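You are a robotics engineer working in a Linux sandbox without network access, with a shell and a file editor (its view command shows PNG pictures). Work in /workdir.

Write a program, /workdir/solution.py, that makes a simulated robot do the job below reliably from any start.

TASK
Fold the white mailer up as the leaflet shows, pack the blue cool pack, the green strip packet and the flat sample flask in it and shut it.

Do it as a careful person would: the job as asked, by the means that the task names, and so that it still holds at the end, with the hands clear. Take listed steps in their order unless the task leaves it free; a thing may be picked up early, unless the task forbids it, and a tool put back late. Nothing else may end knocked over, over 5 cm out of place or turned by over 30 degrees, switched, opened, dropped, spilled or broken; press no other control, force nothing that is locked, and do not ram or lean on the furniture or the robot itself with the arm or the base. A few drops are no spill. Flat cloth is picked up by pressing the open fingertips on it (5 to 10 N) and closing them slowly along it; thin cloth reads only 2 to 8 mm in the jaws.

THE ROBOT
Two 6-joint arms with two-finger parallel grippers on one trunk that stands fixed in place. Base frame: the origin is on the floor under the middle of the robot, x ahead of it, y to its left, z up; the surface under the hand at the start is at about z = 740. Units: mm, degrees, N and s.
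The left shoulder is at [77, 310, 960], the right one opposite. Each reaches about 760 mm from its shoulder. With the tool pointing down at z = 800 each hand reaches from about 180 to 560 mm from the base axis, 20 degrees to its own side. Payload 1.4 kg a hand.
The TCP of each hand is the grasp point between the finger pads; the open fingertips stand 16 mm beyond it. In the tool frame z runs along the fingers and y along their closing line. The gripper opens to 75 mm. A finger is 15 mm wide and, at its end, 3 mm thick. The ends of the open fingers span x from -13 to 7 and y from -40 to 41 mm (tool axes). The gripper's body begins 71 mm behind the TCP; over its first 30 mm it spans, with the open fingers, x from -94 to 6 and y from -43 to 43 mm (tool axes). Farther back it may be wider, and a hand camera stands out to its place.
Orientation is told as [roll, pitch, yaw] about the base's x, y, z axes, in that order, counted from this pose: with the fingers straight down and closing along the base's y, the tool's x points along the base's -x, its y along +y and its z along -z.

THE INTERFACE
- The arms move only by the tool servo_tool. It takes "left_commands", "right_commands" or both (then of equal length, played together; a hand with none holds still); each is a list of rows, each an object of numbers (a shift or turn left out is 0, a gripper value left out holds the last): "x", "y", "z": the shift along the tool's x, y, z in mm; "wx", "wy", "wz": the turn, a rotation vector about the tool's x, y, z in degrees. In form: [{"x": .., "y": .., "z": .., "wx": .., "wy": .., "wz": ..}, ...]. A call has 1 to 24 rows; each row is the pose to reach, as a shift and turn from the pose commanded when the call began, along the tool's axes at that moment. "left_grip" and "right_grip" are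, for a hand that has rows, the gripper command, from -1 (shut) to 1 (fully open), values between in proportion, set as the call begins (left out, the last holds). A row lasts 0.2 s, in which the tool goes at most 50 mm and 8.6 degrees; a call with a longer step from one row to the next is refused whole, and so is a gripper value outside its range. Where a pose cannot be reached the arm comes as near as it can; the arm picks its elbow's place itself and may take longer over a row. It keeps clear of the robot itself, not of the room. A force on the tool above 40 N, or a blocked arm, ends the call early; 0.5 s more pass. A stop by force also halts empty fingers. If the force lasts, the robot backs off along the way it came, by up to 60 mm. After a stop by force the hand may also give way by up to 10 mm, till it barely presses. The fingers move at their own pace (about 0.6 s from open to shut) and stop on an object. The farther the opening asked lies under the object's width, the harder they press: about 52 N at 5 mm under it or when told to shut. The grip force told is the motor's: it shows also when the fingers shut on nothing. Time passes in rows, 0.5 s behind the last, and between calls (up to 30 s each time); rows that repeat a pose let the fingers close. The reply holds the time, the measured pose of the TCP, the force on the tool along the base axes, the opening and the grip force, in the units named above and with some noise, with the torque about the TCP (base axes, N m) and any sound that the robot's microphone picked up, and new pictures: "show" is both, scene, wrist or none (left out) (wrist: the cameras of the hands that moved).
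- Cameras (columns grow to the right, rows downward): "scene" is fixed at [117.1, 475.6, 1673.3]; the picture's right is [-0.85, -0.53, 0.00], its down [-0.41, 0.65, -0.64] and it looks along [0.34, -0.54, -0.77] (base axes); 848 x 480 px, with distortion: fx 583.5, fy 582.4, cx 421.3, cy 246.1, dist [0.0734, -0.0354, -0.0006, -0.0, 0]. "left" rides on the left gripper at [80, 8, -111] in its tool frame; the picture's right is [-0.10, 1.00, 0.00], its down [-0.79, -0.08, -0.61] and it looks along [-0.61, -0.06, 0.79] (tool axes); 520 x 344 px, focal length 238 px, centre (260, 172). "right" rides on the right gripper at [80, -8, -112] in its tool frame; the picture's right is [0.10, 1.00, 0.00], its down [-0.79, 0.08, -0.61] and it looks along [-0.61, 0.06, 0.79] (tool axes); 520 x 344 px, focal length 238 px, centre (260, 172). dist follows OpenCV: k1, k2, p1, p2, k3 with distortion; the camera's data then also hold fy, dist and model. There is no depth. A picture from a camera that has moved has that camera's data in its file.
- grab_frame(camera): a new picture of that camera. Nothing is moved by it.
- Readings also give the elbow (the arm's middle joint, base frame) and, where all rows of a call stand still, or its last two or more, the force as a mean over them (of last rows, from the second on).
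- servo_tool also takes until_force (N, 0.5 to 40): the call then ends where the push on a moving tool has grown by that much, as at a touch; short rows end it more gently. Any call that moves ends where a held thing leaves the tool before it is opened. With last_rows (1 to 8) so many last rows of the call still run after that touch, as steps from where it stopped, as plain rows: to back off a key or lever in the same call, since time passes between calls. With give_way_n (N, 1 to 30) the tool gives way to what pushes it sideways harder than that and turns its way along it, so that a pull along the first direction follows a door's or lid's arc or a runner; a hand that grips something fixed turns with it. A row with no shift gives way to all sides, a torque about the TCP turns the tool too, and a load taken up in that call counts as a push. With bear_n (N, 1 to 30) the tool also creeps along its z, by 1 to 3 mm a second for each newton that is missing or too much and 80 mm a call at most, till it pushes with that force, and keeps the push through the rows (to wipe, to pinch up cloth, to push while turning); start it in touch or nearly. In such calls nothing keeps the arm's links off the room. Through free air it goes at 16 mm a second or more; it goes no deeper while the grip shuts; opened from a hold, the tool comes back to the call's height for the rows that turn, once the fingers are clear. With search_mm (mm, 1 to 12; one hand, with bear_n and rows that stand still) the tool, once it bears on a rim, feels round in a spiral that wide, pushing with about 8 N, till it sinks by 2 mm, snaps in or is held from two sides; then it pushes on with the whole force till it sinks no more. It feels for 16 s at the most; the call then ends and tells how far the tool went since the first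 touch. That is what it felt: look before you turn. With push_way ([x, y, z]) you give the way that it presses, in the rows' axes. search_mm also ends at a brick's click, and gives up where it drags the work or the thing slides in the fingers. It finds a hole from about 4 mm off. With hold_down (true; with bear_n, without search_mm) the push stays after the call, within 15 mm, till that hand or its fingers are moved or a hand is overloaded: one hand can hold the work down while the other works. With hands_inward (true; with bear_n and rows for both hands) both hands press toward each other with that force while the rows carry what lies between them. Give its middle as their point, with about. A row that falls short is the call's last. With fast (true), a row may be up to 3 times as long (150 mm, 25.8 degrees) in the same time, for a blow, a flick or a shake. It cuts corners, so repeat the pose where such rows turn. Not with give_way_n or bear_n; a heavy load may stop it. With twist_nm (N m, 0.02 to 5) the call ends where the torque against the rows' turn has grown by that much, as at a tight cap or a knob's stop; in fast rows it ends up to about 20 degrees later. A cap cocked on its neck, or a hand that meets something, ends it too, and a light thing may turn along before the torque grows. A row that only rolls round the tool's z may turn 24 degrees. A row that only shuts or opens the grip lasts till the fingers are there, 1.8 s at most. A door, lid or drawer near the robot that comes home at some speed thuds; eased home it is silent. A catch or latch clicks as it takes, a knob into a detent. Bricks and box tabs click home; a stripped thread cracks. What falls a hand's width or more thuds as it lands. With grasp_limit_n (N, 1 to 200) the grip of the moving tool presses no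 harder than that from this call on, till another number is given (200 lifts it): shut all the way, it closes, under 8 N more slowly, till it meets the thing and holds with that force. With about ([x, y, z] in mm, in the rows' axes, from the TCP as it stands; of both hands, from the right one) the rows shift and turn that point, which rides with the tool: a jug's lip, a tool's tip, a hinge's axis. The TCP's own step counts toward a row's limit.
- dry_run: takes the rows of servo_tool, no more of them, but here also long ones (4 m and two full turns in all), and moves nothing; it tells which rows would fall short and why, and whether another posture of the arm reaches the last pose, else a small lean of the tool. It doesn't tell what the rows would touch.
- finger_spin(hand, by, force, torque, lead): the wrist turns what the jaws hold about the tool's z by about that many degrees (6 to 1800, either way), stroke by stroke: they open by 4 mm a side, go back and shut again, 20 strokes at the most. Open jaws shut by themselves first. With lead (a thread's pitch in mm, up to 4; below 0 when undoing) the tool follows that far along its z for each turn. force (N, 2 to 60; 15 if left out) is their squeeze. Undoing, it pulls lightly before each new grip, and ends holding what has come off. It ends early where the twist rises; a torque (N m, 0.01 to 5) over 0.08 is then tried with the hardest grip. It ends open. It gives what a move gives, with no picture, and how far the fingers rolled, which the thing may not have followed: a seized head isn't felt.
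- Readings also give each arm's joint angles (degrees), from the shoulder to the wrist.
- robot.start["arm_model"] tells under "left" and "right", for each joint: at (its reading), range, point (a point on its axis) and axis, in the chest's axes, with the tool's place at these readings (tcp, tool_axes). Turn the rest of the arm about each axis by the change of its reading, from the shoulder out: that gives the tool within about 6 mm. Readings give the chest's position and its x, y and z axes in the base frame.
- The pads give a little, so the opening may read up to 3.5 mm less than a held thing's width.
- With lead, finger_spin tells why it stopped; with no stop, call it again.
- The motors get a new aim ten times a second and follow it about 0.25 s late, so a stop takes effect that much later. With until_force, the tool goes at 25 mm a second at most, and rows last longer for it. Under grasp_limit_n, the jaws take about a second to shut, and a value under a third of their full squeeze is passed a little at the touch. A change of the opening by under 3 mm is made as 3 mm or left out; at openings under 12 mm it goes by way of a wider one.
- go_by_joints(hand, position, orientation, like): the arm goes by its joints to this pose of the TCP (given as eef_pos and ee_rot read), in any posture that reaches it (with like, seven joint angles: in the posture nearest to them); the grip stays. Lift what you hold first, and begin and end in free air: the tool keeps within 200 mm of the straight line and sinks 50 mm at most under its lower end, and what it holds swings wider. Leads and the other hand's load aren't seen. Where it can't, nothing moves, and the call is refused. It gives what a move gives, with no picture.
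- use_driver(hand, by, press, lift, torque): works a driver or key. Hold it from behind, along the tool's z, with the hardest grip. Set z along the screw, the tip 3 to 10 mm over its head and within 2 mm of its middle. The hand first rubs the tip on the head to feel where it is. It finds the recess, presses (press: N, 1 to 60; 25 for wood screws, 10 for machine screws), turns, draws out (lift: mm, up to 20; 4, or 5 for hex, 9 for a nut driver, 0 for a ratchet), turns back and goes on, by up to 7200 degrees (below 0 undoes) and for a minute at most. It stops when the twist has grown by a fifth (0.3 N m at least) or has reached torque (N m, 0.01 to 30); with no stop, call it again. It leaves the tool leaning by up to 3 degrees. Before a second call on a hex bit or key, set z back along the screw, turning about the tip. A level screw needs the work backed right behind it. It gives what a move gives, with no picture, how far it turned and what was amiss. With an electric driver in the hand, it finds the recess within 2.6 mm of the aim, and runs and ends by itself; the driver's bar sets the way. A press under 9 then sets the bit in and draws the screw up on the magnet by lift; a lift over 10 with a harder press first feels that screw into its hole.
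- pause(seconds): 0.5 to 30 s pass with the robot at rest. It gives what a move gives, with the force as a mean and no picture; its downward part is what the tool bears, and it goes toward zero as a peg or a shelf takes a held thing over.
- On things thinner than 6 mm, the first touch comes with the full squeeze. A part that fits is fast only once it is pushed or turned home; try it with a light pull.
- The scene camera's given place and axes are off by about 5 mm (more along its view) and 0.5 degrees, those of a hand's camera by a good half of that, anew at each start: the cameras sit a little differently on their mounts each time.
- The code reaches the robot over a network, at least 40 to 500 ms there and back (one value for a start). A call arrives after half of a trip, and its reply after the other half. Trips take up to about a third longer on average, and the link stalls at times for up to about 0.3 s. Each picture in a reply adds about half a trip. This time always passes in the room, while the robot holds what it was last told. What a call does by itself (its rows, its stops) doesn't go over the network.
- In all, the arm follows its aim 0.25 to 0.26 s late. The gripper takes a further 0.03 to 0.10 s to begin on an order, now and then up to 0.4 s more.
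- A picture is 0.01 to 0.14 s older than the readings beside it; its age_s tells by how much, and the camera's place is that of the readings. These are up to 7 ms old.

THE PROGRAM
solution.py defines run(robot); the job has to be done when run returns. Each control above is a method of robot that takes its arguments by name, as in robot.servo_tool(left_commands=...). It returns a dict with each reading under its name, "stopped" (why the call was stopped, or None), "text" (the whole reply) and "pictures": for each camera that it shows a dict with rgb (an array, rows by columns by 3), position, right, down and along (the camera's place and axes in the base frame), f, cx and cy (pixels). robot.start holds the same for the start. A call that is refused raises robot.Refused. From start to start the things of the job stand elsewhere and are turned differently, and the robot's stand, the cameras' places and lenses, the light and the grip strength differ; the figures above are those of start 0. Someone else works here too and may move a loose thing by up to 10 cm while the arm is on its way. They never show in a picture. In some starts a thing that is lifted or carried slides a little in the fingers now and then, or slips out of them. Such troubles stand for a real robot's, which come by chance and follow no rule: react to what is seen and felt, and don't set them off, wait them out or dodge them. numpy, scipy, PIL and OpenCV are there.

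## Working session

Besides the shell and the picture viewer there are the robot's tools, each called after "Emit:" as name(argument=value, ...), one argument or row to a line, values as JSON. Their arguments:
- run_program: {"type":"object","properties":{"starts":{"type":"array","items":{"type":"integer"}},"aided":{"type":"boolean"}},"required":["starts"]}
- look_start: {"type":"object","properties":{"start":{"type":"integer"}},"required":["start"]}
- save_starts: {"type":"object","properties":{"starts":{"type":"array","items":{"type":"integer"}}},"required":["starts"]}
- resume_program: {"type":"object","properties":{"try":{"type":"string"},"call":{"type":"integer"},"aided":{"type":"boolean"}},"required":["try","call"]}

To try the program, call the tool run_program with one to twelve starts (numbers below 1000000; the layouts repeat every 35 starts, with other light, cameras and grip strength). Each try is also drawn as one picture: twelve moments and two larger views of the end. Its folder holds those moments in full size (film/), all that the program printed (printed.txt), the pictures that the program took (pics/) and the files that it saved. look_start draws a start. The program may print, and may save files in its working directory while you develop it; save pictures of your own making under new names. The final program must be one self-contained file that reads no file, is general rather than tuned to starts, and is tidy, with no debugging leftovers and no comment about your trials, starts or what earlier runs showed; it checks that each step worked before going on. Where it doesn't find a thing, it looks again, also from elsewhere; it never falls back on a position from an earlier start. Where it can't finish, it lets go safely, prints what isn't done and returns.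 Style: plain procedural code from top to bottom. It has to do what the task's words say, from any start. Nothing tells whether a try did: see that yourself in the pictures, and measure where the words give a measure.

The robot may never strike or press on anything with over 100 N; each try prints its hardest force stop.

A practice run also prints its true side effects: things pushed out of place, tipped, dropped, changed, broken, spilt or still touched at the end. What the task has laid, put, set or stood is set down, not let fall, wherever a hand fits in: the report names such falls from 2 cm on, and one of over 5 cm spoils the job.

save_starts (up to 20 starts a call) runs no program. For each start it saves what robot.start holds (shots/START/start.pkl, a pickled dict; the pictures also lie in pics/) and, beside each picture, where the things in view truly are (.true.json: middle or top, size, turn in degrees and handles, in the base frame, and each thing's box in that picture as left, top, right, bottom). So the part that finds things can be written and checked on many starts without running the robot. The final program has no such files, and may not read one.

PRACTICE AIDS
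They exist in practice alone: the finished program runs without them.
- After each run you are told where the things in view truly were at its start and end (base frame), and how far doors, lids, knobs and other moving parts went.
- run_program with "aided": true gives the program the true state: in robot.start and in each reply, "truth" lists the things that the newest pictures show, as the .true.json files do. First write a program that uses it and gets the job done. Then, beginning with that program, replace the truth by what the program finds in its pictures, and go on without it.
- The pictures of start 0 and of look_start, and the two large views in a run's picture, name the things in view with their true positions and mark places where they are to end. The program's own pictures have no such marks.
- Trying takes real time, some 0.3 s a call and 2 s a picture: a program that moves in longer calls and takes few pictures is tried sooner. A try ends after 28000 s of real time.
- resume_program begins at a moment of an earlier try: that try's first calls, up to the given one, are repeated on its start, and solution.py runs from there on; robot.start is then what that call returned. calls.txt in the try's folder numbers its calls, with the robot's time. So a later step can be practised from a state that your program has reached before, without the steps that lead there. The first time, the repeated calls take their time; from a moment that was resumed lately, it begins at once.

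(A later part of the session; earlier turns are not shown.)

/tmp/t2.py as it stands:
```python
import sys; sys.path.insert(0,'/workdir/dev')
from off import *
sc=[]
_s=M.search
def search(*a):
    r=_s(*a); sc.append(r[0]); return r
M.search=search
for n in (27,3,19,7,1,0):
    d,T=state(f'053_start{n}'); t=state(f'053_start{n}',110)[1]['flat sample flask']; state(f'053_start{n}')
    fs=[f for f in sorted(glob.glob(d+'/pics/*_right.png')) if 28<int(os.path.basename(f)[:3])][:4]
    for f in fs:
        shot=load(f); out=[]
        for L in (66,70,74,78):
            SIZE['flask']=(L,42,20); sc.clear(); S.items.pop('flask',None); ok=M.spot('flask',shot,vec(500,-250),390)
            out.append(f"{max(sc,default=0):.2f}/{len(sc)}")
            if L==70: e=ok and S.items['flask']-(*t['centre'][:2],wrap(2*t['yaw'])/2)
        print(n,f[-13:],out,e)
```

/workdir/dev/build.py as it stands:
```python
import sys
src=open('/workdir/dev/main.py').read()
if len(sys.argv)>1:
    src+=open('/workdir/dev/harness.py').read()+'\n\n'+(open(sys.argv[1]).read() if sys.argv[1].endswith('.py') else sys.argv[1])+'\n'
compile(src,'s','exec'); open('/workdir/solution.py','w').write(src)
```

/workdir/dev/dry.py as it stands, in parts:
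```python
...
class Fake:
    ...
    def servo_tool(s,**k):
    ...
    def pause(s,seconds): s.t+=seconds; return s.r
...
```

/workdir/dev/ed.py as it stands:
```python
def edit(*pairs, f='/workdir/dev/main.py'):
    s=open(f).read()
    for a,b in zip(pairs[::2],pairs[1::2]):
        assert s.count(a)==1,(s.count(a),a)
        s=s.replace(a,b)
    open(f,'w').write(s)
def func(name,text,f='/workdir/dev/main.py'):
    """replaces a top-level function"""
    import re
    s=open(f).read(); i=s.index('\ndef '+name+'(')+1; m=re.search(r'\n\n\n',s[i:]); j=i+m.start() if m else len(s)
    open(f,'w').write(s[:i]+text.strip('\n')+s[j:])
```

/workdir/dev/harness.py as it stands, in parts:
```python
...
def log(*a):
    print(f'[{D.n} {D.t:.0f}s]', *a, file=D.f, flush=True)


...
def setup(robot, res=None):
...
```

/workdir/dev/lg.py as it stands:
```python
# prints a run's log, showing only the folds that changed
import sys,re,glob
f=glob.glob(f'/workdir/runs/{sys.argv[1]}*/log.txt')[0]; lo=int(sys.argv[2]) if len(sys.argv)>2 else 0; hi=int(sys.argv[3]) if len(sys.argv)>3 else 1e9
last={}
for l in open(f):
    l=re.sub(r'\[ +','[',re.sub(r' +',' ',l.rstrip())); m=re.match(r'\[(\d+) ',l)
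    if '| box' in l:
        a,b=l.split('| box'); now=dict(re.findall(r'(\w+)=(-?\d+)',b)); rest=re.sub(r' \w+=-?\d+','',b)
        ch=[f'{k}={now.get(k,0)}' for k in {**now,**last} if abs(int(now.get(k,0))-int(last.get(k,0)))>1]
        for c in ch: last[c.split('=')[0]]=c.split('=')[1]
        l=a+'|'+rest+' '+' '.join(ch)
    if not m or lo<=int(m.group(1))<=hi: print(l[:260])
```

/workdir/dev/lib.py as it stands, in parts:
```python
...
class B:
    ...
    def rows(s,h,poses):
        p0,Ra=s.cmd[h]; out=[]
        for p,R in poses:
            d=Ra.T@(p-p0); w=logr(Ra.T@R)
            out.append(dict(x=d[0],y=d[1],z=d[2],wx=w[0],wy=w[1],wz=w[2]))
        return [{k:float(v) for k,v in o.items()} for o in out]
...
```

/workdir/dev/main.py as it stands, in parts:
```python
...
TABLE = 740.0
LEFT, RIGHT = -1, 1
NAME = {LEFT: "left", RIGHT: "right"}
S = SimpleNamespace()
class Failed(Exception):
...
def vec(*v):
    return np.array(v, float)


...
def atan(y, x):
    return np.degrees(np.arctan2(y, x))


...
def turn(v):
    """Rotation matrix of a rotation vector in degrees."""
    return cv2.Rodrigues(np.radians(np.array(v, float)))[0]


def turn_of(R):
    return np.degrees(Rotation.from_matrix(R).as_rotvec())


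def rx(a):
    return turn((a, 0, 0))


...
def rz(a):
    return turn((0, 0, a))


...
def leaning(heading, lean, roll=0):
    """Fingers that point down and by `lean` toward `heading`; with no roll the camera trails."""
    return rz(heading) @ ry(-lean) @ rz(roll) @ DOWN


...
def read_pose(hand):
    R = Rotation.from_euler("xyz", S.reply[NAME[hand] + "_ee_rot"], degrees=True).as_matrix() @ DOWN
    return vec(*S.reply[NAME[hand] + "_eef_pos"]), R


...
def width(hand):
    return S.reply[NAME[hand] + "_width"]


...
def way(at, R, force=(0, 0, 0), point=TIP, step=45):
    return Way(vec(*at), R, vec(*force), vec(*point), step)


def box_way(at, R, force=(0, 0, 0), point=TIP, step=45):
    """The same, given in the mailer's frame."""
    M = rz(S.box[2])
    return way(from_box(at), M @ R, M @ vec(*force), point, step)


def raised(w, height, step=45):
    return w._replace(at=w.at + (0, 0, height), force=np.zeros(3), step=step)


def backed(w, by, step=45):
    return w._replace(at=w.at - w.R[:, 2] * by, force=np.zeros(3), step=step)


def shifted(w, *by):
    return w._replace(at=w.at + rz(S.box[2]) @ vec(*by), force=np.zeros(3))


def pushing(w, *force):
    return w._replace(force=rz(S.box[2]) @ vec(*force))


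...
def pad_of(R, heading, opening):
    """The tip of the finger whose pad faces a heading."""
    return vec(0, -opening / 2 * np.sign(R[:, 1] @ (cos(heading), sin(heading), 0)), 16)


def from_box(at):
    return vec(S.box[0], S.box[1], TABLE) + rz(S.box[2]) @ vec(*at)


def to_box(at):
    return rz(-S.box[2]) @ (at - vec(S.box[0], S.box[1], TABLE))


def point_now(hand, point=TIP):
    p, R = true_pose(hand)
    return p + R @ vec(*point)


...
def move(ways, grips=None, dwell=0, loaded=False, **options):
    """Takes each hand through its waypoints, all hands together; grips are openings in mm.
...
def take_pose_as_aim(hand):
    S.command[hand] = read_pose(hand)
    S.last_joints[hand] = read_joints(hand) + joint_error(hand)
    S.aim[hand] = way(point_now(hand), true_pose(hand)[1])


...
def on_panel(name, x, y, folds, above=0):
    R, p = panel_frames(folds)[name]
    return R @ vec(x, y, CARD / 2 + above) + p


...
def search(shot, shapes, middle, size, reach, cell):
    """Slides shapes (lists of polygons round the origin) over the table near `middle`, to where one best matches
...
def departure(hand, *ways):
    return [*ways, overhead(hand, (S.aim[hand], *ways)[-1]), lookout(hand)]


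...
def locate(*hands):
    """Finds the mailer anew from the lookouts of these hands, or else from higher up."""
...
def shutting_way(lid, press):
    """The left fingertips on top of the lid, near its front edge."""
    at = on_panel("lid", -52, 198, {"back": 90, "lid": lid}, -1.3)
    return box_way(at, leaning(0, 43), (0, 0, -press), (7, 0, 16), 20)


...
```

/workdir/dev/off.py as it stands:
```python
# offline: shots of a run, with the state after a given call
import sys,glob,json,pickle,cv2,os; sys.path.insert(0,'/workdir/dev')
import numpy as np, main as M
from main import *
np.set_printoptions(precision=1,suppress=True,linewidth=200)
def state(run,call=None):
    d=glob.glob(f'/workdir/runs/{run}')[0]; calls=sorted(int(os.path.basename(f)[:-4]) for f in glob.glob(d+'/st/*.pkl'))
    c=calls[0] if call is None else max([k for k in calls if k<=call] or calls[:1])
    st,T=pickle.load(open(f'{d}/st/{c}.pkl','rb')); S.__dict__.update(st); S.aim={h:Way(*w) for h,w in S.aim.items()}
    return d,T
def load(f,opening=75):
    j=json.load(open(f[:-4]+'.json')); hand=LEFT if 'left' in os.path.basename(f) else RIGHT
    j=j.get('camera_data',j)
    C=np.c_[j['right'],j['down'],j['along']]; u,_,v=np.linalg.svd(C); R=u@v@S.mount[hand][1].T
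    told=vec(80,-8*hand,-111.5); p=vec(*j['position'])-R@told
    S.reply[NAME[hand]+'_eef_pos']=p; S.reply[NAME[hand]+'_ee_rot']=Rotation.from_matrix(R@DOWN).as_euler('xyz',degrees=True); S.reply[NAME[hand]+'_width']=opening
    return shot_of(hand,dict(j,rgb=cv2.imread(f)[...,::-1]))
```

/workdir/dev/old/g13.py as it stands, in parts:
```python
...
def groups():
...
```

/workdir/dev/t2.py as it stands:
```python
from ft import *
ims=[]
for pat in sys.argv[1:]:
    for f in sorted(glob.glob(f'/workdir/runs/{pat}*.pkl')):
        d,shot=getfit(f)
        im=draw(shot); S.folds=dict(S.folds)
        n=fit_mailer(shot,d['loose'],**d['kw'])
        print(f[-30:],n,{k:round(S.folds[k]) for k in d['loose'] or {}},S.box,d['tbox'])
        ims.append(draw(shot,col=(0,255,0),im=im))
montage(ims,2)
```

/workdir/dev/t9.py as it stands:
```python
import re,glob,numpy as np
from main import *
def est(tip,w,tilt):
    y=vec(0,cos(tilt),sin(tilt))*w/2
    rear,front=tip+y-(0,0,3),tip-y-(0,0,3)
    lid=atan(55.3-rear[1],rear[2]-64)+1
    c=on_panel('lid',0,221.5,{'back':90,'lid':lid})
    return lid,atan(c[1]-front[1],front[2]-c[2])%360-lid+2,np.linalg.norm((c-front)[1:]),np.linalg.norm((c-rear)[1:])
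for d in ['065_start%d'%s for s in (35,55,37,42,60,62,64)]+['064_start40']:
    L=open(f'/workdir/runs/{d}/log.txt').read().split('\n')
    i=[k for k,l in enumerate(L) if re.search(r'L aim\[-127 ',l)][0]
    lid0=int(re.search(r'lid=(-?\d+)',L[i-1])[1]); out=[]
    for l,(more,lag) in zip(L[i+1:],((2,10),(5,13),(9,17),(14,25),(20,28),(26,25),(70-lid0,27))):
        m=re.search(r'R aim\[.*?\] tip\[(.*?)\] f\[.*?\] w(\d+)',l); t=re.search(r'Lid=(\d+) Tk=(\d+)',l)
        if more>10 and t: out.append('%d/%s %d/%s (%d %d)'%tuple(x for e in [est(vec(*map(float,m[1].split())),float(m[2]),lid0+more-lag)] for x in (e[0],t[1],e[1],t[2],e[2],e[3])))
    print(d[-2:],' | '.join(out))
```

```bash
cd /workdir/dev; sed -i "s/r'L aim\\\\\[-127 '/r'L aim\\\\[-127 +-2[26] +1[56]'/" t9.py; grep -n "127" t9.py; python t9.py
```

```text
11:    i=[k for k,l in enumerate(L) if re.search(r'L aim\[-127 +-2[26] +1[56]',l)][0]
35 17/18 90/92 (40 20) | 35/33 91/94 (29 26) | 49/50 94/90 (23 27) | 83/84 94/66 (26 25)
55 18/18 91/93 (40 20) | 31/29 95/98 (31 26) | 41/39 102/104 (28 27) | 84/84 96/71 (26 26)
37 15/16 94/92 (41 21) | 26/23 101/102 (33 28) | 36/33 108/110 (29 29) | 68/74 118/102 (37 33)
42 15/14 93/95 (41 20) | 26/19 106/113 (32 29) | 35/28 116/125 (32 34) | 76/75 114/123 (32 32)
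60 13/20 97/92 (41 22) | 27/26 103/104 (33 29) | 37/37 121/120 (32 37) | 72/75 128/114 (37 40)
62 14/16 89/89 (41 17) | 27/25 97/99 (32 26) | 37/35 108/109 (29 29) | 68/73 117/103 (36 31)
64 17/16 92/92 (40 20) | 31/28 99/101 (32 29) | 36/33 102/106 (29 24) | 39/38 121/108 (39 17)
40 9/10 93/95 (42 17) | 18/13 108/115 (37 28) | 27/22 122/128 (36 34) | 77/76 120/131 (33 37)
```

```bash
cd /workdir/dev; python - <<'E'
from ed import *
func('tuck_way','''
def tuck_way(lid, flap, lag, opening, press=0):
    """The front finger of the open jaws on the back of the flap. It bears backward too, or the lid would run away."""
    R = rx(max(lid - lag, -11)) @ leaning(180, 32)
    at = on_panel("flap", 18, 261, {"back": 90, "lid": lid, "flap": flap}, -4)
    return box_way(at, R, (0, .3 * press, -press), pad_of(R, 90, opening), 20)


def angles_in_jaws():
    """The lid's angle and the flap's, as told by the two right fingertips that touch them."""
    tips = [to_box(point_now(RIGHT, (0, side * width(RIGHT) / 2, 16))) - (0, 0, 3) for side in NAME]
    front, rear = sorted(tips, key=lambda tip: tip[1])
    lid = atan(56.5 - rear[1], rear[2] - 64)
    crease = on_panel("lid", 0, 221.5, {"back": 90, "lid": lid})
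    return lid, atan(crease[1] - front[1], front[2] - crease[2]) % 360 - lid + 2


def squeeze_flap():
    """Takes the crease between lid and flap into the right jaws and shuts them till the flap leans well inward.
    Returns the lid's angle."""
    lid, flap = min(S.folds["lid"], 48), np.clip(S.folds["flap"], 40, 65)
    start = tuck_way(lid, flap - 18, 8, 58)
    waiting = raised(shifted(shutting_way(70, 0), -80, 0, 0), 60, 70)
    move({RIGHT: [box_way((130, 20, 245), leaning(180, 42), step=70), raised(start, 20, 45), start], LEFT: [waiting]},
         {LEFT: 0, RIGHT: 58})
    for more, flap, lag, opening, press in ((2, 58, 10, 58, 0), (5, 74, 13, 58, .5), (9, 87, 17, 58, 2), (13, 94, 25, 49, 4)):
        move({RIGHT: [tuck_way(lid + more, flap, lag, opening, press)]}, {RIGHT: opening})
    for flap, opening in ((101, 45), (109, 41.5), (117, 38), (123, 34.5)):
        move({RIGHT: [tuck_way(angles_in_jaws()[0] + 3, flap, 27, opening, 5.5)]}, {RIGHT: opening})
        if angles_in_jaws()[1] > 113:
            return angles_in_jaws()[0]
    raise Failed("the flap slips out of the jaws")


def swung(w, angle):
    """A waypoint turned about the lid's hinge."""
    M, pivot = turn(rz(S.box[2]) @ vec(angle, 0, 0)), from_box(on_panel("back", 0, 117, {"back": 90}))
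    return w._replace(at=pivot + M @ (w.at - pivot), R=M @ w.R)
''')
func('tuck_flap','''
def tuck_flap():
    """The right hand squeezes the flap under the lid and lowers it behind the front wall; the left presses the lid down."""
    locate(LEFT, RIGHT)
    if S.folds["flap"] < 25:
        raise Failed("the flap does not stay bent")
    lid = squeeze_flap()
    held = way(point_now(RIGHT), S.aim[RIGHT].R, step=20)
    move({RIGHT: [pushing(swung(held, angle - lid), 0, .7, -5.3) for angle in np.linspace(lid, 72, 8)[1:]]})
    move({LEFT: [raised(shutting_way(70, 0), 15, 70), shutting_way(78, 0), shutting_way(79, 5)]})
    move({RIGHT: [backed(S.aim[RIGHT], 5, 10), backed(S.aim[RIGHT], 45, 20)], LEFT: [shutting_way(80, 6)]},
         {RIGHT: width(RIGHT) + 8})
    move({RIGHT: departure(RIGHT, raised(shifted(S.aim[RIGHT], 40, 0, 0), 40)), LEFT: [shutting_way(90, 12)]})
    S.robot.pause(seconds=25)
    S.folds.update(lid=86, flap=95)
    move({LEFT: departure(LEFT, raised(S.aim[LEFT], 3, 20), raised(S.aim[LEFT], 60))}, dwell=1)
''')
E
cat > p1.py <<'E'
def run(robot):
    setup(robot)
    def go(hand,w):
        p0,R0=S.command[hand]; rows=[]
        n=8
        p=w.at-w.R@w.point; sp=turn_of(R0.T@w.R)
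        for k in range(1,n+1):
            rows.append(dict(zip(("x","y","z","wx","wy","wz"),map(float,(*(R0.T@(p-p0)*k/n),*(sp*k/n))))))
        r=robot.servo_tool(**{NAME[hand]+'_commands':rows},fast=True); S.reply=r
        print(r['text'][:900]); print('stopped',r['stopped'], 'target',p, 'read',read_pose(hand)[0])
        z=dict(x=0,y=0,z=0)
        r=robot.servo_tool(**{NAME[hand]+'_commands':[z,z]}); S.reply=r
        print('after zero',read_pose(hand)[0], r['text'][:200])
        take_pose_as_aim(hand)
    go(LEFT,way((330,50,TABLE+200),leaning(0,60)))
    go(LEFT,way((290,50,TABLE+60),leaning(0,70)))
    go(LEFT,way((330,250,TABLE+250),leaning(0,30)))
    go(LEFT,way((930,250,TABLE+400),leaning(0,60)))
E
python build.py p1.py
```

```text
(no output)
```

Emit:
run_program(
  starts=[19],
  aided=true,
)

```text
start 19: the program ran to its end; ended at 13 s after 8 calls; force stops 0; side effects: none; picture: runs/066_start19/film.png
truly, at the start (base frame, mm): white mailer middle [521.0, 0.0, 741.0], turned 52.0 degrees; blue cool pack middle [504.0, 442.0, 748.0], turned -2.0 degrees; white mailer inside top [518.0, 2.0, 743.0], turned 52.0 degrees; green strip packet middle [706.0, 363.0, 748.0], turned -98.0 degrees; flat sample flask middle [468.0, -361.0, 750.0], turned -88.0 degrees; white mailer tuck flap middle [325.0, 154.0, 741.0], turned to -0.0 degrees (shut 90.0, open 0.0); white mailer lid middle [388.0, 104.0, 741.0], turned to -0.0 degrees (shut 90.0, open 0.0); white mailer left lid wing middle [319.0, 18.0, 741.0], turned to 0.0 degrees (shut 90.0, open 0.0); white mailer right lid wing middle [456.0, 191.0, 741.0], turned to 0.0 degrees (shut 90.0, open 0.0); white mailer left back ear middle [381.0, -42.0, 741.0], turned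 to 0.0 degrees (shut 90.0, open 0.0); white mailer left inner wall middle [398.0, -157.0, 741.0], turned to 0.0 degrees (shut 90.0, open 0.0); white mailer back wall middle [454.0, 53.0, 741.0], turned to -0.0 degrees (shut 90.0, open 0.0); white mailer left wall top middle [419.0, -130.0, 741.0], turned to 0.0 degrees (shut 90.0, open 0.0); white mailer left outer wall middle [441.0, -103.0, 741.0], turned to -0.0 degrees (shut 90.0, open 0.0); white mailer right back ear middle [528.0, 145.0, 741.0], turned to 0.0 degrees (shut 90.0, open 0.0); white mailer left front ear middle [514.0, -146.0, 741.0], turned to -0.0 degrees (shut 90.0, open 0.0)
truly, at the end (base frame, mm): white mailer middle [521.0, 0.0, 741.0], turned 52.0 degrees; blue cool pack middle [504.0, 442.0, 748.0], turned -2.0 degrees; white mailer inside top [518.0, 2.0, 743.0], turned 52.0 degrees; green strip packet middle [706.0, 363.0, 748.0], turned -98.0 degrees; flat sample flask middle [468.0, -361.0, 750.0], turned -88.0 degrees; white mailer left lid wing middle [319.0, 18.0, 741.0], turned to 0.0 degrees (shut 90.0, open 0.0); white mailer left back ear middle [381.0, -42.0, 741.0], turned to 0.0 degrees (shut 90.0, open 0.0); white mailer left inner wall middle [398.0, -157.0, 741.0], turned to 0.0 degrees (shut 90.0, open 0.0); white mailer left wall top middle [419.0, -130.0, 741.0], turned to 0.0 degrees (shut 90.0, open 0.0); white mailer left outer wall middle [441.0, -103.0, 741.0], turned to -0.0 degrees (shut 90.0, open 0.0); white mailer right inner wall middle [644.0, 156.0, 741.0], turned to 0.0 degrees (shut 90.0, open 0.0); white mailer right wall top middle [623.0, 129.0, 741.0], turned to 0.0 degrees (shut 90.0, open 0.0); white mailer lid middle [388.0, 104.0, 741.0],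 turned to -0.0 degrees (shut 90.0, open 0.0); white mailer right back ear middle [528.0, 145.0, 741.0], turned to 0.0 degrees (shut 90.0, open 0.0); white mailer back wall middle [454.0, 53.0, 741.0], turned to -0.0 degrees (shut 90.0, open 0.0); white mailer right outer wall middle [601.0, 102.0, 741.0], turned to -0.0 degrees (shut 90.0, open 0.0)
truly, parts that move: white mailer tuck flap turns from 90 (shut) to 0 (open) degrees: -0 at the start, -0 to -0 on the way, -0 at the end; white mailer lid turns from 90 (shut) to 0 (open) degrees: -0 at the start, -0 to -0 on the way, -0 at the end; white mailer left lid wing turns from 90 (shut) to 0 (open) degrees: 0 at the start, 0 to 0 on the way, 0 at the end; white mailer right lid wing turns from 90 (shut) to 0 (open) degrees: 0 at the start, 0 to 0 on the way, 0 at the end; white mailer left back ear turns from 90 (shut) to 0 (open) degrees: 0 at the start, 0 to 0 on the way, 0 at the end; white mailer left inner wall turns from 90 (shut) to 0 (open) degrees: 0 at the start, 0 to 0 on the way, 0 at the end; white mailer back wall turns from 90 (shut) to 0 (open) degrees: -0 at the start, -0 to -0 on the way, -0 at the end; white mailer left wall top turns from 90 (shut) to 0 (open) degrees: 0 at the start, 0 to 0 on the way, 0 at the end

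stopped None target [275.   50.  805.5] read [301.7  50.  900.6]
after zero [301.7  50.1 899.8] t: 5.9
left_eef_pos: [301.7, 50.1, 899.8]
left_ee_rot: [-0.4, -63.3, 0.1]
left_ft_force: [-0.3, -0.3, 0.5]
left_mean force: [0.04, 0.42, 0.59]
left_ft_torque: [0.03, 0.05, -0.02]
left_width: 75.0
left
t: 8.2
left_eef_pos: [319.8, 249.9, 1000.7]
left_ee_rot: [0.9, -30.7, -0.3]
left_ft_force: [-0.6, 0.6, -1.4]
left_ft_torque: [0.03, 0.0, 0.0]
left_width: 75.0
left_grip_force: 0.0
left_joint angles: [13.9, -19.6, 0.0, 118.4, 51.4, 97.7, 11.8]
left_elbow: [-6.8, 315.8, 1209.1]
right_eef_pos: [264.0, -80.1, 1017.0]
right_ee_rot: [0.2, -0.7, 0.0]
right_ft_force: [0.5, 0.3, -0.7]
right_ft_torque: [0.03, 0.03, 0.0]
right_width: 75.0
right_grip_force: 0.0
right_joint angles: [41.7, 13.1, 0.0, 81.3, 84.9, 90.4, 41.7]
right_elbow: [119.9, -246.9, 1217.0]
left joints allow a turn about the tool's z of: [140.0, -110.0]
chest position: [-0.1, 0.1, 960.0]
chest axes: [[1.0, 0.0, 0.0], [0.0, 1.0, 0.0], [0.0, 0.0, 1.0]]
stopped None target [ 322.   250.  1003.9] read [ 319.8  249.9 1000.7]
after zero [ 319.9  250.3 1000.7] t: 9.3
left_eef_pos: [319.9, 250.3, 1000.7]
left_ee_rot: [0.9, -30.7, -0.2]
left_ft_force: [-0.6, 0.6, -1.1]
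left_mean force: [-1.24, 0.1, -1.12]
left_ft_torque: [0.01, -0.02, 0.0]
left_width: 75.0
le
t: 11.4
left_eef_pos: [626.3, 250.4, 1074.3]
left_ee_rot: [0.1, -45.5, 0.3]
left_ft_force: [-2.7, -0.4, -1.6]
left_ft_torque: [-0.01, -0.02, 0.02]
left_width: 75.0
left_grip_force: 0.0
left_joint angles: [6.0, 49.1, 0.0, 20.6, 65.0, 94.6, 4.4]
left_elbow: [277.9, 277.0, 1133.0]
left hand out of reach, approached as far as the arm can: row 5 (row 5: the arm can't take that pose from this posture; short by 69.0 mm and 3.0 degrees)
right_eef_pos: [264.1, -80.1, 1017.0]
right_ee_rot: [0.2, -0.7, 0.0]
right_ft_force: [-1.2, 0.5, 0.3]
right_ft_torque: [-0.01, -0.02, -0.01]
right_width: 75.0
right_grip_force: 0.1
right_joint angles: [41.7, 13.1, 0.0, 81.3, 84.9, 90.4, 41.7]
right_elbow: [119.9, -246.9, 1217.0]
left joints allow a turn about the tool's z of: [30.0, -20.0]
chest position: [-0.1, 0.1, 960.0]
chest axes: [[1.0, 0.0, 0.0], [0.0, 1.0, 0.0], [0.0, 0.0, 1.0]]
stopped None target [ 916.1  250.  1148. ] read [ 626.3  250.4 1074.3]
after zero [ 626.8  250.4 1077.2] t: 12.5
left_eef_pos: [626.8, 250.4, 1077.2]
left_ee_rot: [0.0, -46.0, 0.4]
left_ft_force: [-1.2, 0.2, -1.1]
left_mean force: [-1.53, -0.23, -0.82]
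left_ft_torque: [-0.02, -0.05, 0.04]
left_width: 75.
```

```bash
cd /workdir/dev; python lg.py 065_start64 60 70 | cut -c1-200;  grep -n "STOP" ../runs/065_start*/log.txt | grep -v "held thing" | cut -c1-200
```

```text
[60 87s] R aim[358 135 4] tip[358 134 3] f[0 0 0] w42 g13 | 412 99 -87 
[61 90s] R aim[507 6 5] tip[508 7 7] f[0 0 -1] w42 g14 | 412 99 -87 flask@[429 -402 752 -178 3] 
[62 91s] R aim[507 6 5] tip[508 7 5] f[0 0 0] w51 | 412 99 -87 flask@[429 -403 750 -177 0] 
[63 93s] R aim[414 -122 190] tip[412 -120 189] f[0 0 1] w51 | 412 99 -87 
[63 93s] STEP 4 lay the flask aside ok real 160s box 412 99 -87
[64 95s] L aim[-38 -28 232] tip[-38 -30 232] f[0 0 0] w75 R aim[233 -34 234] tip[233 -35 233] f[0 0 0] w75 | 412 99 -87 
[66 95s] FIT L 0.96 121 dbox [-1 0 0] err [-13 -2 -1] dtcp [0 0 0]
[66 95s] FIT R 0.96 188 dbox [1 -1 1] err [-12 -3 -1] dtcp [1 1 1]
[67 99s] L aim[-180 40 3] tip[-182 37 0] f[0 0 -9] w0 R aim[132 -80 3] tip[132 -84 0] f[0 0 -9] w0 | 412 99 -87 
[68 101s] L aim[-161 -11 3] tip[-193 111 4] f[13 -29 -23] w0 R aim[170 -58 3] tip[69 -108 -1] f[25 13 -24] w0 | 402 72 -65 STOP stopped in row 6 (right hand): the force on the tool passed its limit at
[68 101s] FAILED <run_path>.Failed: stopped in row 6 (right hand): the force on the tool passed its limit at 40 N (the readings are from after the stop); the commanded pose is now the measured one box
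[70 103s] L aim[-193 111 4] tip[-190 113 4] f[0 0 0] w35 | 402 72 -65 
../runs/065_start64/log.txt:70:[68 101s] L aim[-161  -11    3] tip[-193  111    4] f[ 13 -29 -23] w0 R aim[170 -58   3] tip[  69 -108   -1] f[ 25  13 -24] w0 | box 402 72 -65  STOP stopped in row 6 (r
```

```bash
cd /workdir/dev; python lg.py 065_start49 147 160 | cut -c1-170; python t2.py 065_start49/fits/157 065_start49/fits/177 065_start38/fits/174 065_start38/fits/192
```

```text
[147 204s] L aim[-54 -45 108] tip[-55 -44 107] f[0 0 -9] w2 | 419 -5 -55 B=136 Lid=-4
[148 205s] L aim[-54 -68 81] tip[-54 -64 89] f[1 0 -11] w2 | 420 -4 -54 left hand out of reach, approached as far as the arm can: row 2 (row 2: the arm would meet the rob
[148 205s] FAILED <run_path>.Failed: out of reach box 420 -4 -54 F=84 B=140 Lid=7 lfe=-8 lbe=-5 rfe=-6
[150 207s] L aim[-54 -64 89] tip[-72 -66 57] f[2 1 5] w36 | 418 6 -57 Lid=17 lbe=-9
[151 207s] L aim[-119 -116 124] tip[-72 -69 57] f[-44 -27 40] w36 | 418 6 -57 tilt2 left hand out of reach, approached as far as the arm can: row 1 (row 1: the arm would 
[152 209s] L aim[-140 64 230] tip[-144 74 215] f[0 -2 5] w35 | 336 8 -38 B=69 Lid=4 lbe=0
[153 210s] R aim[94 -94 234] tip[97 -93 233] f[-1 0 0] w75 | 336 8 -38 
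[154 211s] R aim[94 -94 234] tip[97 -93 233] f[-1 0 0] w75 | 336 8 -38 
[155 213s] R aim[90 -98 235] tip[95 -97 232] f[-1 0 1] w75 | 336 8 -38 
[156 214s] L aim[-140 64 230] tip[-139 66 227] f[0 -1 1] w75 | 336 8 -38 
[157 214s] MATCH 1 [329.4 9.1 -39.5 88.3 96.7 1.7] 0.44
[157 214s] MATCH 16 [453.7 -90.6 -40.4 99.6 73.7 -3.4] 0.75
[157 214s] FIT L 0.75 42 dbox [38 -86 15] err [128 -106 -2] dtcp [0 0 0] front=88/84.2 back=74/69.2 lid=0/4.0
[158 217s] L aim[-311 115 300] tip[-310 110 299] f[0 1 0] w75 | 336 8 -38 
[159 217s] MATCH 16 [350.7 17.9 -37.7 78.7 75.7 1.2] 0.95
[159 217s] FIT L 0.95 129 dbox [-116 107 2] err [12 1 0] dtcp [0 0 0] front=84/84.2 back=71/69.2 lid=3/4.0
[160 221s] L aim[-50 92 142] tip[-51 85 140] f[-1 1 1] w60 | 336 8 -38 
s/065_start49/fits/157_030.pkl 47 {'front': 89, 'back': 74, 'lid': 0} [ 467.7 -101.1  -39.9] [336.   8. -38.]
s/065_start49/fits/177_033.pkl 65 {'front': 101, 'back': 76, 'lid': 0} [401.8 -31.3 -33.9] [332.  16. -32.]
s/065_start38/fits/174_032.pkl 90 {'front': 56, 'back': 82, 'lid': -1} [309.2   6.1 -45.1] [300.  -4. -44.]
s/065_start38/fits/192_034.pkl 84 {'front': 75, 'back': 91, 'lid': 0} [292.1 -32.7 -48.2] [304. -48. -48.]
```

View /workdir/dev/z.png

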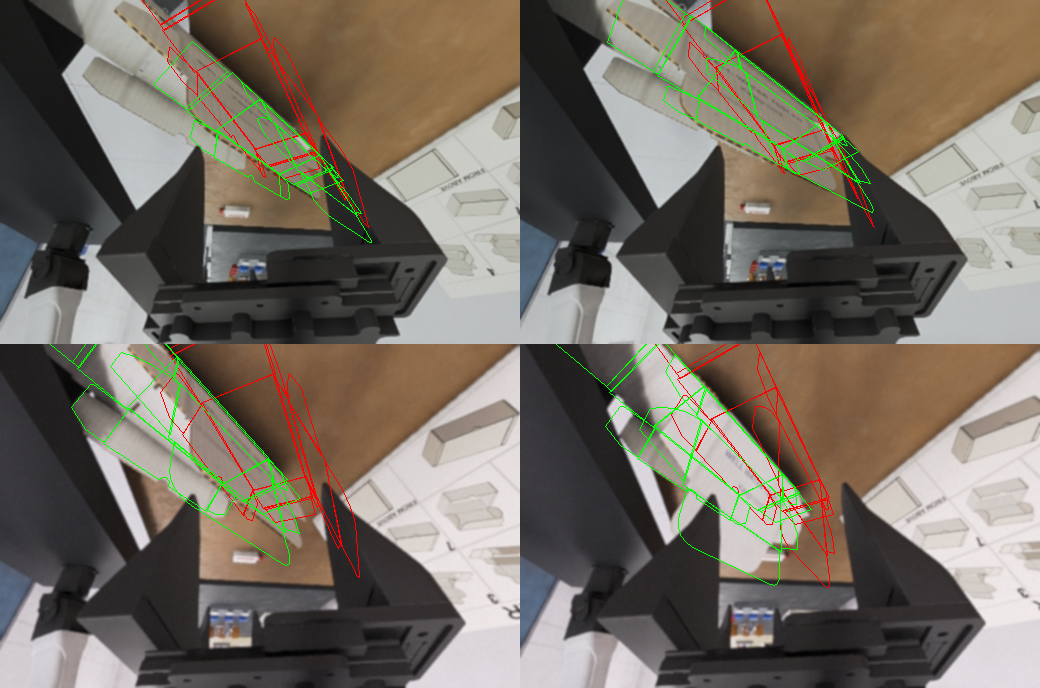

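```bash
cd /workdir/dev; cat > mv.py <<'E'
import sys,glob,re,numpy as np
for d in sorted(glob.glob(f'/workdir/runs/{sys.argv[1]}_*')):
    prev=None;k=0
    for l in open(d+'/log.txt'):
        m=re.search(r'STEP (\d+)',l)
        if m: k=int(m[1])+1
        m=re.search(r'\| box (-?\d+) (-?\d+) (-?\d+)',l)
        if not m: continue
        b=np.array(m.groups(),float); ws=[int(x) for x in re.findall(r' w(\d+)',l)]
        if prev is not None and np.hypot(*(b-prev)[:2])>22 and (k<5 or min(ws)>8): print(d[-11:],k,l[:12],b-prev,ws)
        for it in re.findall(r'(\w+)@\[(.*?)\]',l):
            if min(ws)>56 or max(ws)<3: print('   ',d[-11:],k,l[:12],it,ws)
        prev=b
E
python mv.py 065; python mv.py 059 | grep -v "^    "
```

```text
    065_start35 3 [52 62s] L a ('packet', '553 204 748  78   0') [0]
    065_start35 4 [64 85s] R a ('flask', ' 592 -328  750 -168    0') [0]
    065_start35 4 [65 86s] R a ('flask', ' 589 -329  750 -168    0') [0]
    065_start35 17 [331 493s] L ('pack', '398   8 751 118   0') [61]
    065_start35 20 [362 545s] L ('pack', '391   4 752  88   0') [2]
    065_start35 20 [362 545s] L ('packet', '390  11 769 -89   0') [2]
    065_start35 20 [362 545s] L ('flask', '394  -3 787 -89   0') [2]
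    065_start35 20 [368 551s] R ('pack', '388   5 752  86   0') [60]
    065_start35 20 [368 551s] R ('flask', '391  -2 787 -91   0') [60]
    065_start35 20 [369 552s] R ('packet', '387  13 768 -91   0') [60]
    065_start35 21 [386 575s] L ('pack', '386   3 752  89   0') [60]
    065_start35 21 [386 575s] L ('flask', '389  -4 787 -88   0') [60]
    065_start35 21 [387 576s] L ('packet', '384  10 769 -88   0') [60]
    065_start35 22 [394 587s] R ('pack', '424   1 751  58   0') [2]
    065_start35 22 [394 587s] R ('packet', ' 428    8  768 -119    0') [2]
    065_start35 22 [394 587s] R ('flask', ' 424   -7  787 -118    0') [2]
    065_start35 22 [406 606s] R ('pack', '407   3 751  87   0') [2]
    065_start35 22 [406 606s] R ('packet', '407  10 768 -90   0') [2]
    065_start35 22 [406 606s] R ('flask', '411  -4 787 -90   0') [2]
    065_start35 22 [442 679s] R ('pack', '429   3 751  91   0') [58]
    065_start35 22 [451 719s] L ('pack', '472  -8 751  90   0') [0]
    065_start35 22 [456 724s] L ('packet', '471  -2 768 -87   0') [75]
    065_start35 22 [456 724s] L ('flask', '474 -14 787 -87   0') [75]
    065_start35 22 [468 740s] R ('pack', '476  -8 751  91   0') [58]
    065_start35 22 [468 740s] R ('packet', '475  -2 768 -86   0') [58]
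    065_start35 22 [468 740s] R ('flask', '478 -14 787 -86   0') [58]
    065_start35 22 [478 780s] L ('pack', '517 -18 751  91   0') [0]
    065_start35 22 [478 780s] L ('packet', '516 -12 768 -86   0') [0]
    065_start35 22 [478 780s] L ('flask', '518 -23 787 -86   0') [0]
    065_start37 2 [45 45s] L a ('pack', '434 411 748 180   0') [61]
    065_start37 17 [324 428s] L ('pack', '405  -6 751 114   0') [61]
    065_start37 20 [355 479s] L ('pack', '394  -5 752  91   0') [2]
    065_start37 20 [355 479s] L ('packet', '391   1 769  90   0') [2]
    065_start37 20 [355 479s] L ('flask', '394 -13 787 -88   0') [2]
    065_start37 22 [387 516s] R ('pack', '430 -10 752  61   0') [2]
    065_start37 22 [387 516s] R ('packet', '430  -4 769  60   0') [2]
    065_start37 22 [387 516s] R ('flask', ' 427  -19  787 -118    0') [2]
    065_start37 22 [399 534s] R ('pack', '412  -6 751  90   0') [2]
    065_start37 22 [399 534s] R ('packet', '409  -1 768  89   0') [2]
    065_start37 22 [399 534s] R ('flask', '414 -15 787 -89   0') [2]
    065_start38 4 [58 64s] R a ('flask', ' 379 -348  750  -64    0') [75]
065_start38 9 [168 230s] L [-17.  17.  -2.] [36]
065_start38 9 [169 232s] L [-66. -17.  17.] [36]
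    065_start42 2 [45 71s] L a ('pack', '425 409 748   0   0') [61]
    065_start42 3 [50 80s] L a ('packet', '721 273 748 -21   0') [0]
    065_start42 3 [55 89s] L a ('packet', '621 307 748 -22   0') [0]
    065_start42 17 [334 620s] L ('pack', '394   1 751 -64   0') [61]
    065_start42 20 [384 719s] L ('pack', '394  -1 752 -88   0') [2]
    065_start42 20 [384 719s] L ('packet', '389   3 769 -88   0') [2]
    065_start42 20 [384 719s] L ('flask', '394   8 787  94   0') [2]
    065_start42 22 [416 773s] R ('pack', ' 429   -8  751 -118    0') [2]
    065_start42 22 [416 773s] R ('packet', ' 427   -2  768 -118    0') [2]
    065_start42 22 [416 773s] R ('flask', '435  -1 787  64   0') [2]
    065_start42 22 [428 796s] R ('pack', '408  -3 751 -89   0') [2]
    065_start42 22 [428 796s] R ('packet', '404   1 768 -89   0') [2]
    065_start42 22 [428 796s] R ('flask', '410   6 787  93   0') [2]
065_start49 9 [152 209s] L [-82.   2.  19.] [35]
065_start49 9 [171 231s] L [-27.  23.   0.] [35]
065_start49 9 [172 233s] L [-47.  -8.  25.] [35]
065_start49 9 [178 242s] L [ 17. -71.  13.] [60]
    065_start50 2 [45 58s] L a ('pack', '363 408 748 180   0') [61]
065_start50 9 [159 257s] L [-28.  26.   0.] [35]
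065_start50 9 [177 280s] L [-28.  23.   0.] [35]
    065_start50 17 [355 550s] L ('pack', '395   4 751 115   0') [61]
    065_start50 18 [363 562s] L ('packet', '499 452 748  -1   0') [75]
    065_start50 18 [364 567s] L ('packet', '504 440 748  -1   0') [0]
    065_start55 2 [40 49s] L a ('pack', '398 166 748 177   0') [75]
    065_start55 2 [41 54s] L a ('pack', '405 187 748 178   0') [0]
    065_start55 2 [42 56s] L a ('pack', '404 155 748 177   0') [75]
    065_start55 4 [62 92s] R a ('flask', ' 561 -363  750  -97    0') [0]
    065_start55 17 [345 551s] L ('pack', '381  -2 751 115   0') [61]
    065_start55 20 [376 606s] L ('pack', '384   0 752  93   0') [2]
    065_start55 20 [376 606s] L ('packet', '380   6 768  93   0') [2]
    065_start55 20 [376 606s] L ('flask', '387 -12 787 -88   0') [2]
    065_start55 20 [383 615s] R ('flask', '384 -11 787 -90   0') [60]
    065_start55 22 [408 651s] R ('pack', '420  -2 752  63   0') [2]
    065_start55 22 [408 651s] R ('packet', '419   5 768  63   0') [2]
    065_start55 22 [408 651s] R ('flask', ' 417  -15  787 -118    0') [2]
    065_start55 22 [420 672s] R ('pack', '405   3 752  91   0') [2]
    065_start55 22 [420 672s] R ('packet', '402   9 768  91   0') [2]
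    065_start55 22 [420 672s] R ('flask', '409 -10 787 -90   0') [2]
    065_start55 22 [465 788s] L ('pack', '466 -14 751  97   0') [0]
    065_start55 22 [465 788s] L ('packet', '462  -9 768  97   0') [0]
    065_start55 22 [470 795s] L ('flask', '469 -24 787 -83   0') [75]
    065_start55 22 [482 811s] R ('pack', '471 -14 751  99   0') [58]
    065_start55 22 [482 811s] R ('packet', '466  -9 768  99   0') [58]
    065_start55 22 [482 811s] R ('flask', '473 -24 787 -82   0') [58]
    065_start55 22 [492 853s] L ('pack', '508 -28 751 101   0') [0]
    065_start55 22 [492 853s] L ('packet', '503 -24 768 101   0') [0]
    065_start55 22 [492 853s] L ('flask', '509 -38 787 -79   0') [0]
065_start60 9 [159 221s] L [-22.  19.  -1.] [35]
065_start60 9 [160 223s] L [-24.   3.   8.] [35]
    065_start60 17 [336 450s] L ('pack', '384   0 751 -65   0') [61]
    065_start60 19 [371 503s] R ('flask', ' 428 -356  750    9    0') [75]
    065_start60 19 [373 511s] R ('flask', ' 429 -350  750    5    0') [75]
    065_start60 20 [389 535s] L ('pack', '386  -2 752 -88   0') [2]
    065_start60 20 [389 535s] L ('packet', '383  -5 769  90   0') [2]
    065_start60 20 [389 535s] L ('flask', '391  -7 787  91   0') [2]
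    065_start60 20 [395 541s] R ('pack', '382   0 751 -90   0') [60]
    065_start60 20 [395 541s] R ('packet', '379  -3 768  87   0') [60]
    065_start60 20 [395 541s] R ('flask', '388  -5 787  88   0') [60]
    065_start60 21 [407 556s] R ('pack', '385   0 752 -89   0') [2]
    065_start60 22 [421 573s] R ('pack', ' 437    5  753 -118    1') [2]
    065_start60 22 [421 573s] R ('packet', '432   3 770  59   1') [2]
    065_start60 22 [421 573s] R ('flask', '438  -3 789  60   1') [2]
    065_start60 22 [425 578s] L ('pack', ' 442    7  752 -119    0') [0, 2]
    065_start60 22 [425 578s] L ('packet', '437   5 768  58   0') [0, 2]
    065_start60 22 [425 578s] L ('flask', '444  -1 787  60   0') [0, 2]
    065_start60 22 [433 590s] R ('pack', '408   4 751 -90   0') [2]
    065_start60 22 [433 590s] R ('packet', '405   1 768  88   0') [2]
    065_start60 22 [433 590s] R ('flask', '414  -1 787  89   0') [2]
    065_start61 2 [42 50s] L a ('pack', '234 507 748  77   0') [75]
    065_start61 2 [44 58s] L a ('pack', '244 510 748  77   0') [75]
    065_start61 2 [52 71s] L a ('pack', '354 409 748  -1   0') [61]
065_start61 9 [178 289s] L [-24.  23.  -1.] [35]
065_start61 9 [179 291s] L [-22.   6.   9.] [35]
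065_start61 9 [196 312s] L [-41.  27.   2.] [35]
065_start61 9 [214 335s] L [-30.  26.   0.] [35]
065_start62 9 [157 228s] L [-24.  20.  -1.] [36]
065_start62 9 [158 229s] L [-28.   1.  10.] [35]
    065_start62 17 [333 464s] L ('pack', '394 -17 751 -69   0') [61]
    065_start62 20 [363 515s] L ('flask', '390 -28 787 -69   0') [2]
    065_start62 20 [364 517s] L ('pack', '385 -12 752 -92   1') [2]
    065_start62 20 [364 517s] L ('packet', '384  -5 769  88   1') [2]
    065_start62 20 [364 517s] L ('flask', '381 -21 788 -91   1') [2]
    065_start62 21 [383 541s] R ('pack', '383 -15 752 -93   0') [2]
    065_start62 21 [383 541s] R ('packet', '382  -8 769  88   0') [2]
    065_start62 21 [383 541s] R ('flask', '379 -24 787 -92   0') [2]
    065_start62 22 [396 558s] R ('pack', ' 417  -17  752 -122    0') [2]
    065_start62 22 [396 558s] R ('packet', '420 -11 769  59   0') [2]
    065_start62 22 [396 558s] R ('flask', ' 410  -23  788 -121    0') [2]
    065_start62 22 [400 563s] L ('pack', ' 414  -18  752 -122    0') [0, 2]
    065_start62 22 [400 563s] L ('packet', '417 -11 769  59   0') [0, 2]
    065_start62 22 [400 563s] L ('flask', ' 407  -24  787 -120    0') [0, 2]
    065_start62 22 [408 576s] R ('pack', '403 -13 751 -93   0') [2]
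    065_start62 22 [408 576s] R ('packet', '402  -6 768  87   0') [2]
    065_start62 22 [408 576s] R ('flask', '400 -21 787 -92   0') [2]
    065_start64 4 [55 76s] R a ('flask', ' 559 -237  750   97    0') [0]
    065_start64 4 [56 78s] R a ('flask', ' 556 -237  750   97    0') [0]
    065_start64 17 [343 540s] L ('pack', '391   4 751 -65   0') [61]
    065_start64 20 [374 592s] L ('pack', '396   7 752 -87   0') [2]
    065_start64 20 [374 592s] L ('packet', '394  10 768  93   0') [2]
    065_start64 20 [374 592s] L ('flask', '395  -4 787 -87   0') [2]
    065_start64 20 [380 600s] R ('pack', '393   9 752 -90   0') [59]
    065_start64 20 [380 600s] R ('packet', '390  13 768  91   0') [59]
    065_start64 20 [380 600s] R ('flask', '391  -2 787 -89   0') [59]
    065_start64 21 [394 620s] R ('packet', '393  12 768  92   0') [2]
    065_start64 22 [406 637s] R ('pack', ' 432    7  751 -117    0') [2]
    065_start64 22 [406 637s] R ('packet', '432  10 768  64   0') [2]
    065_start64 22 [406 637s] R ('flask', ' 426   -3  787 -116    0') [2]
    065_start64 22 [418 658s] R ('pack', '413   7 751 -88   0') [2]
    065_start64 22 [418 658s] R ('packet', '411  11 768  93   0') [2]
    065_start64 22 [418 658s] R ('flask', '413  -4 787 -87   0') [2]
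065_start68 9 [165 241s] L [-20.  20.  -1.] [36]
065_start68 9 [166 243s] L [-32.  -2.  10.] [35]
065_start68 9 [183 260s] L [-30.  21.  -1.] [36]
065_start68 9 [184 262s] L [-28.  -1.   9.] [35]
065_start68 9 [201 280s] L [-21.  23.  -2.] [35]
065_start68 9 [202 282s] L [-29.   2.  11.] [35]
059_start36 2 [41 40s] L a [-46. -20.   3.] [0]
059_start36 2 [46 46s] L a [-37. -28.   8.] [0]
059_start37 15 [298 395s] L [26. 63.  0.] [35]
059_start37 15 [299 396s] L [-90.   7.  46.] [35]
059_start40 22 [412 536s] R [ -40. -151.  -17.] [50]
059_start42 22 [433 796s] R [ -56. -152.  -14.] [52]
059_start49 14 [267 360s] L [-28.   4.   2.] [30]
059_start49 14 [306 406s] L [-71.  45.  -1.] [59]
059_start49 14 [309 412s] L [-17.  37.   4.] [38]
059_start49 14 [312 415s] L [-17. -17.  29.] [48]
059_start49 14 [315 418s] R [28. -5. 11.] [35]
059_start49 14 [316 419s] R [ 53.  45. -17.] [35]
059_start61 22 [422 658s] R [20. 11.  1.] [59]
059_start62 14 [292 408s] L [-84.  57.   1.] [56]
059_start62 14 [293 411s] L [ 48.   9. -45.] [70]
059_start62 14 [294 413s] L [-32.  46.   1.] [72]
059_start62 14 [299 419s] L [-38. -10.  18.] [75]
059_start62 14 [300 420s] R [ 25. -22. -12.] [35]
```

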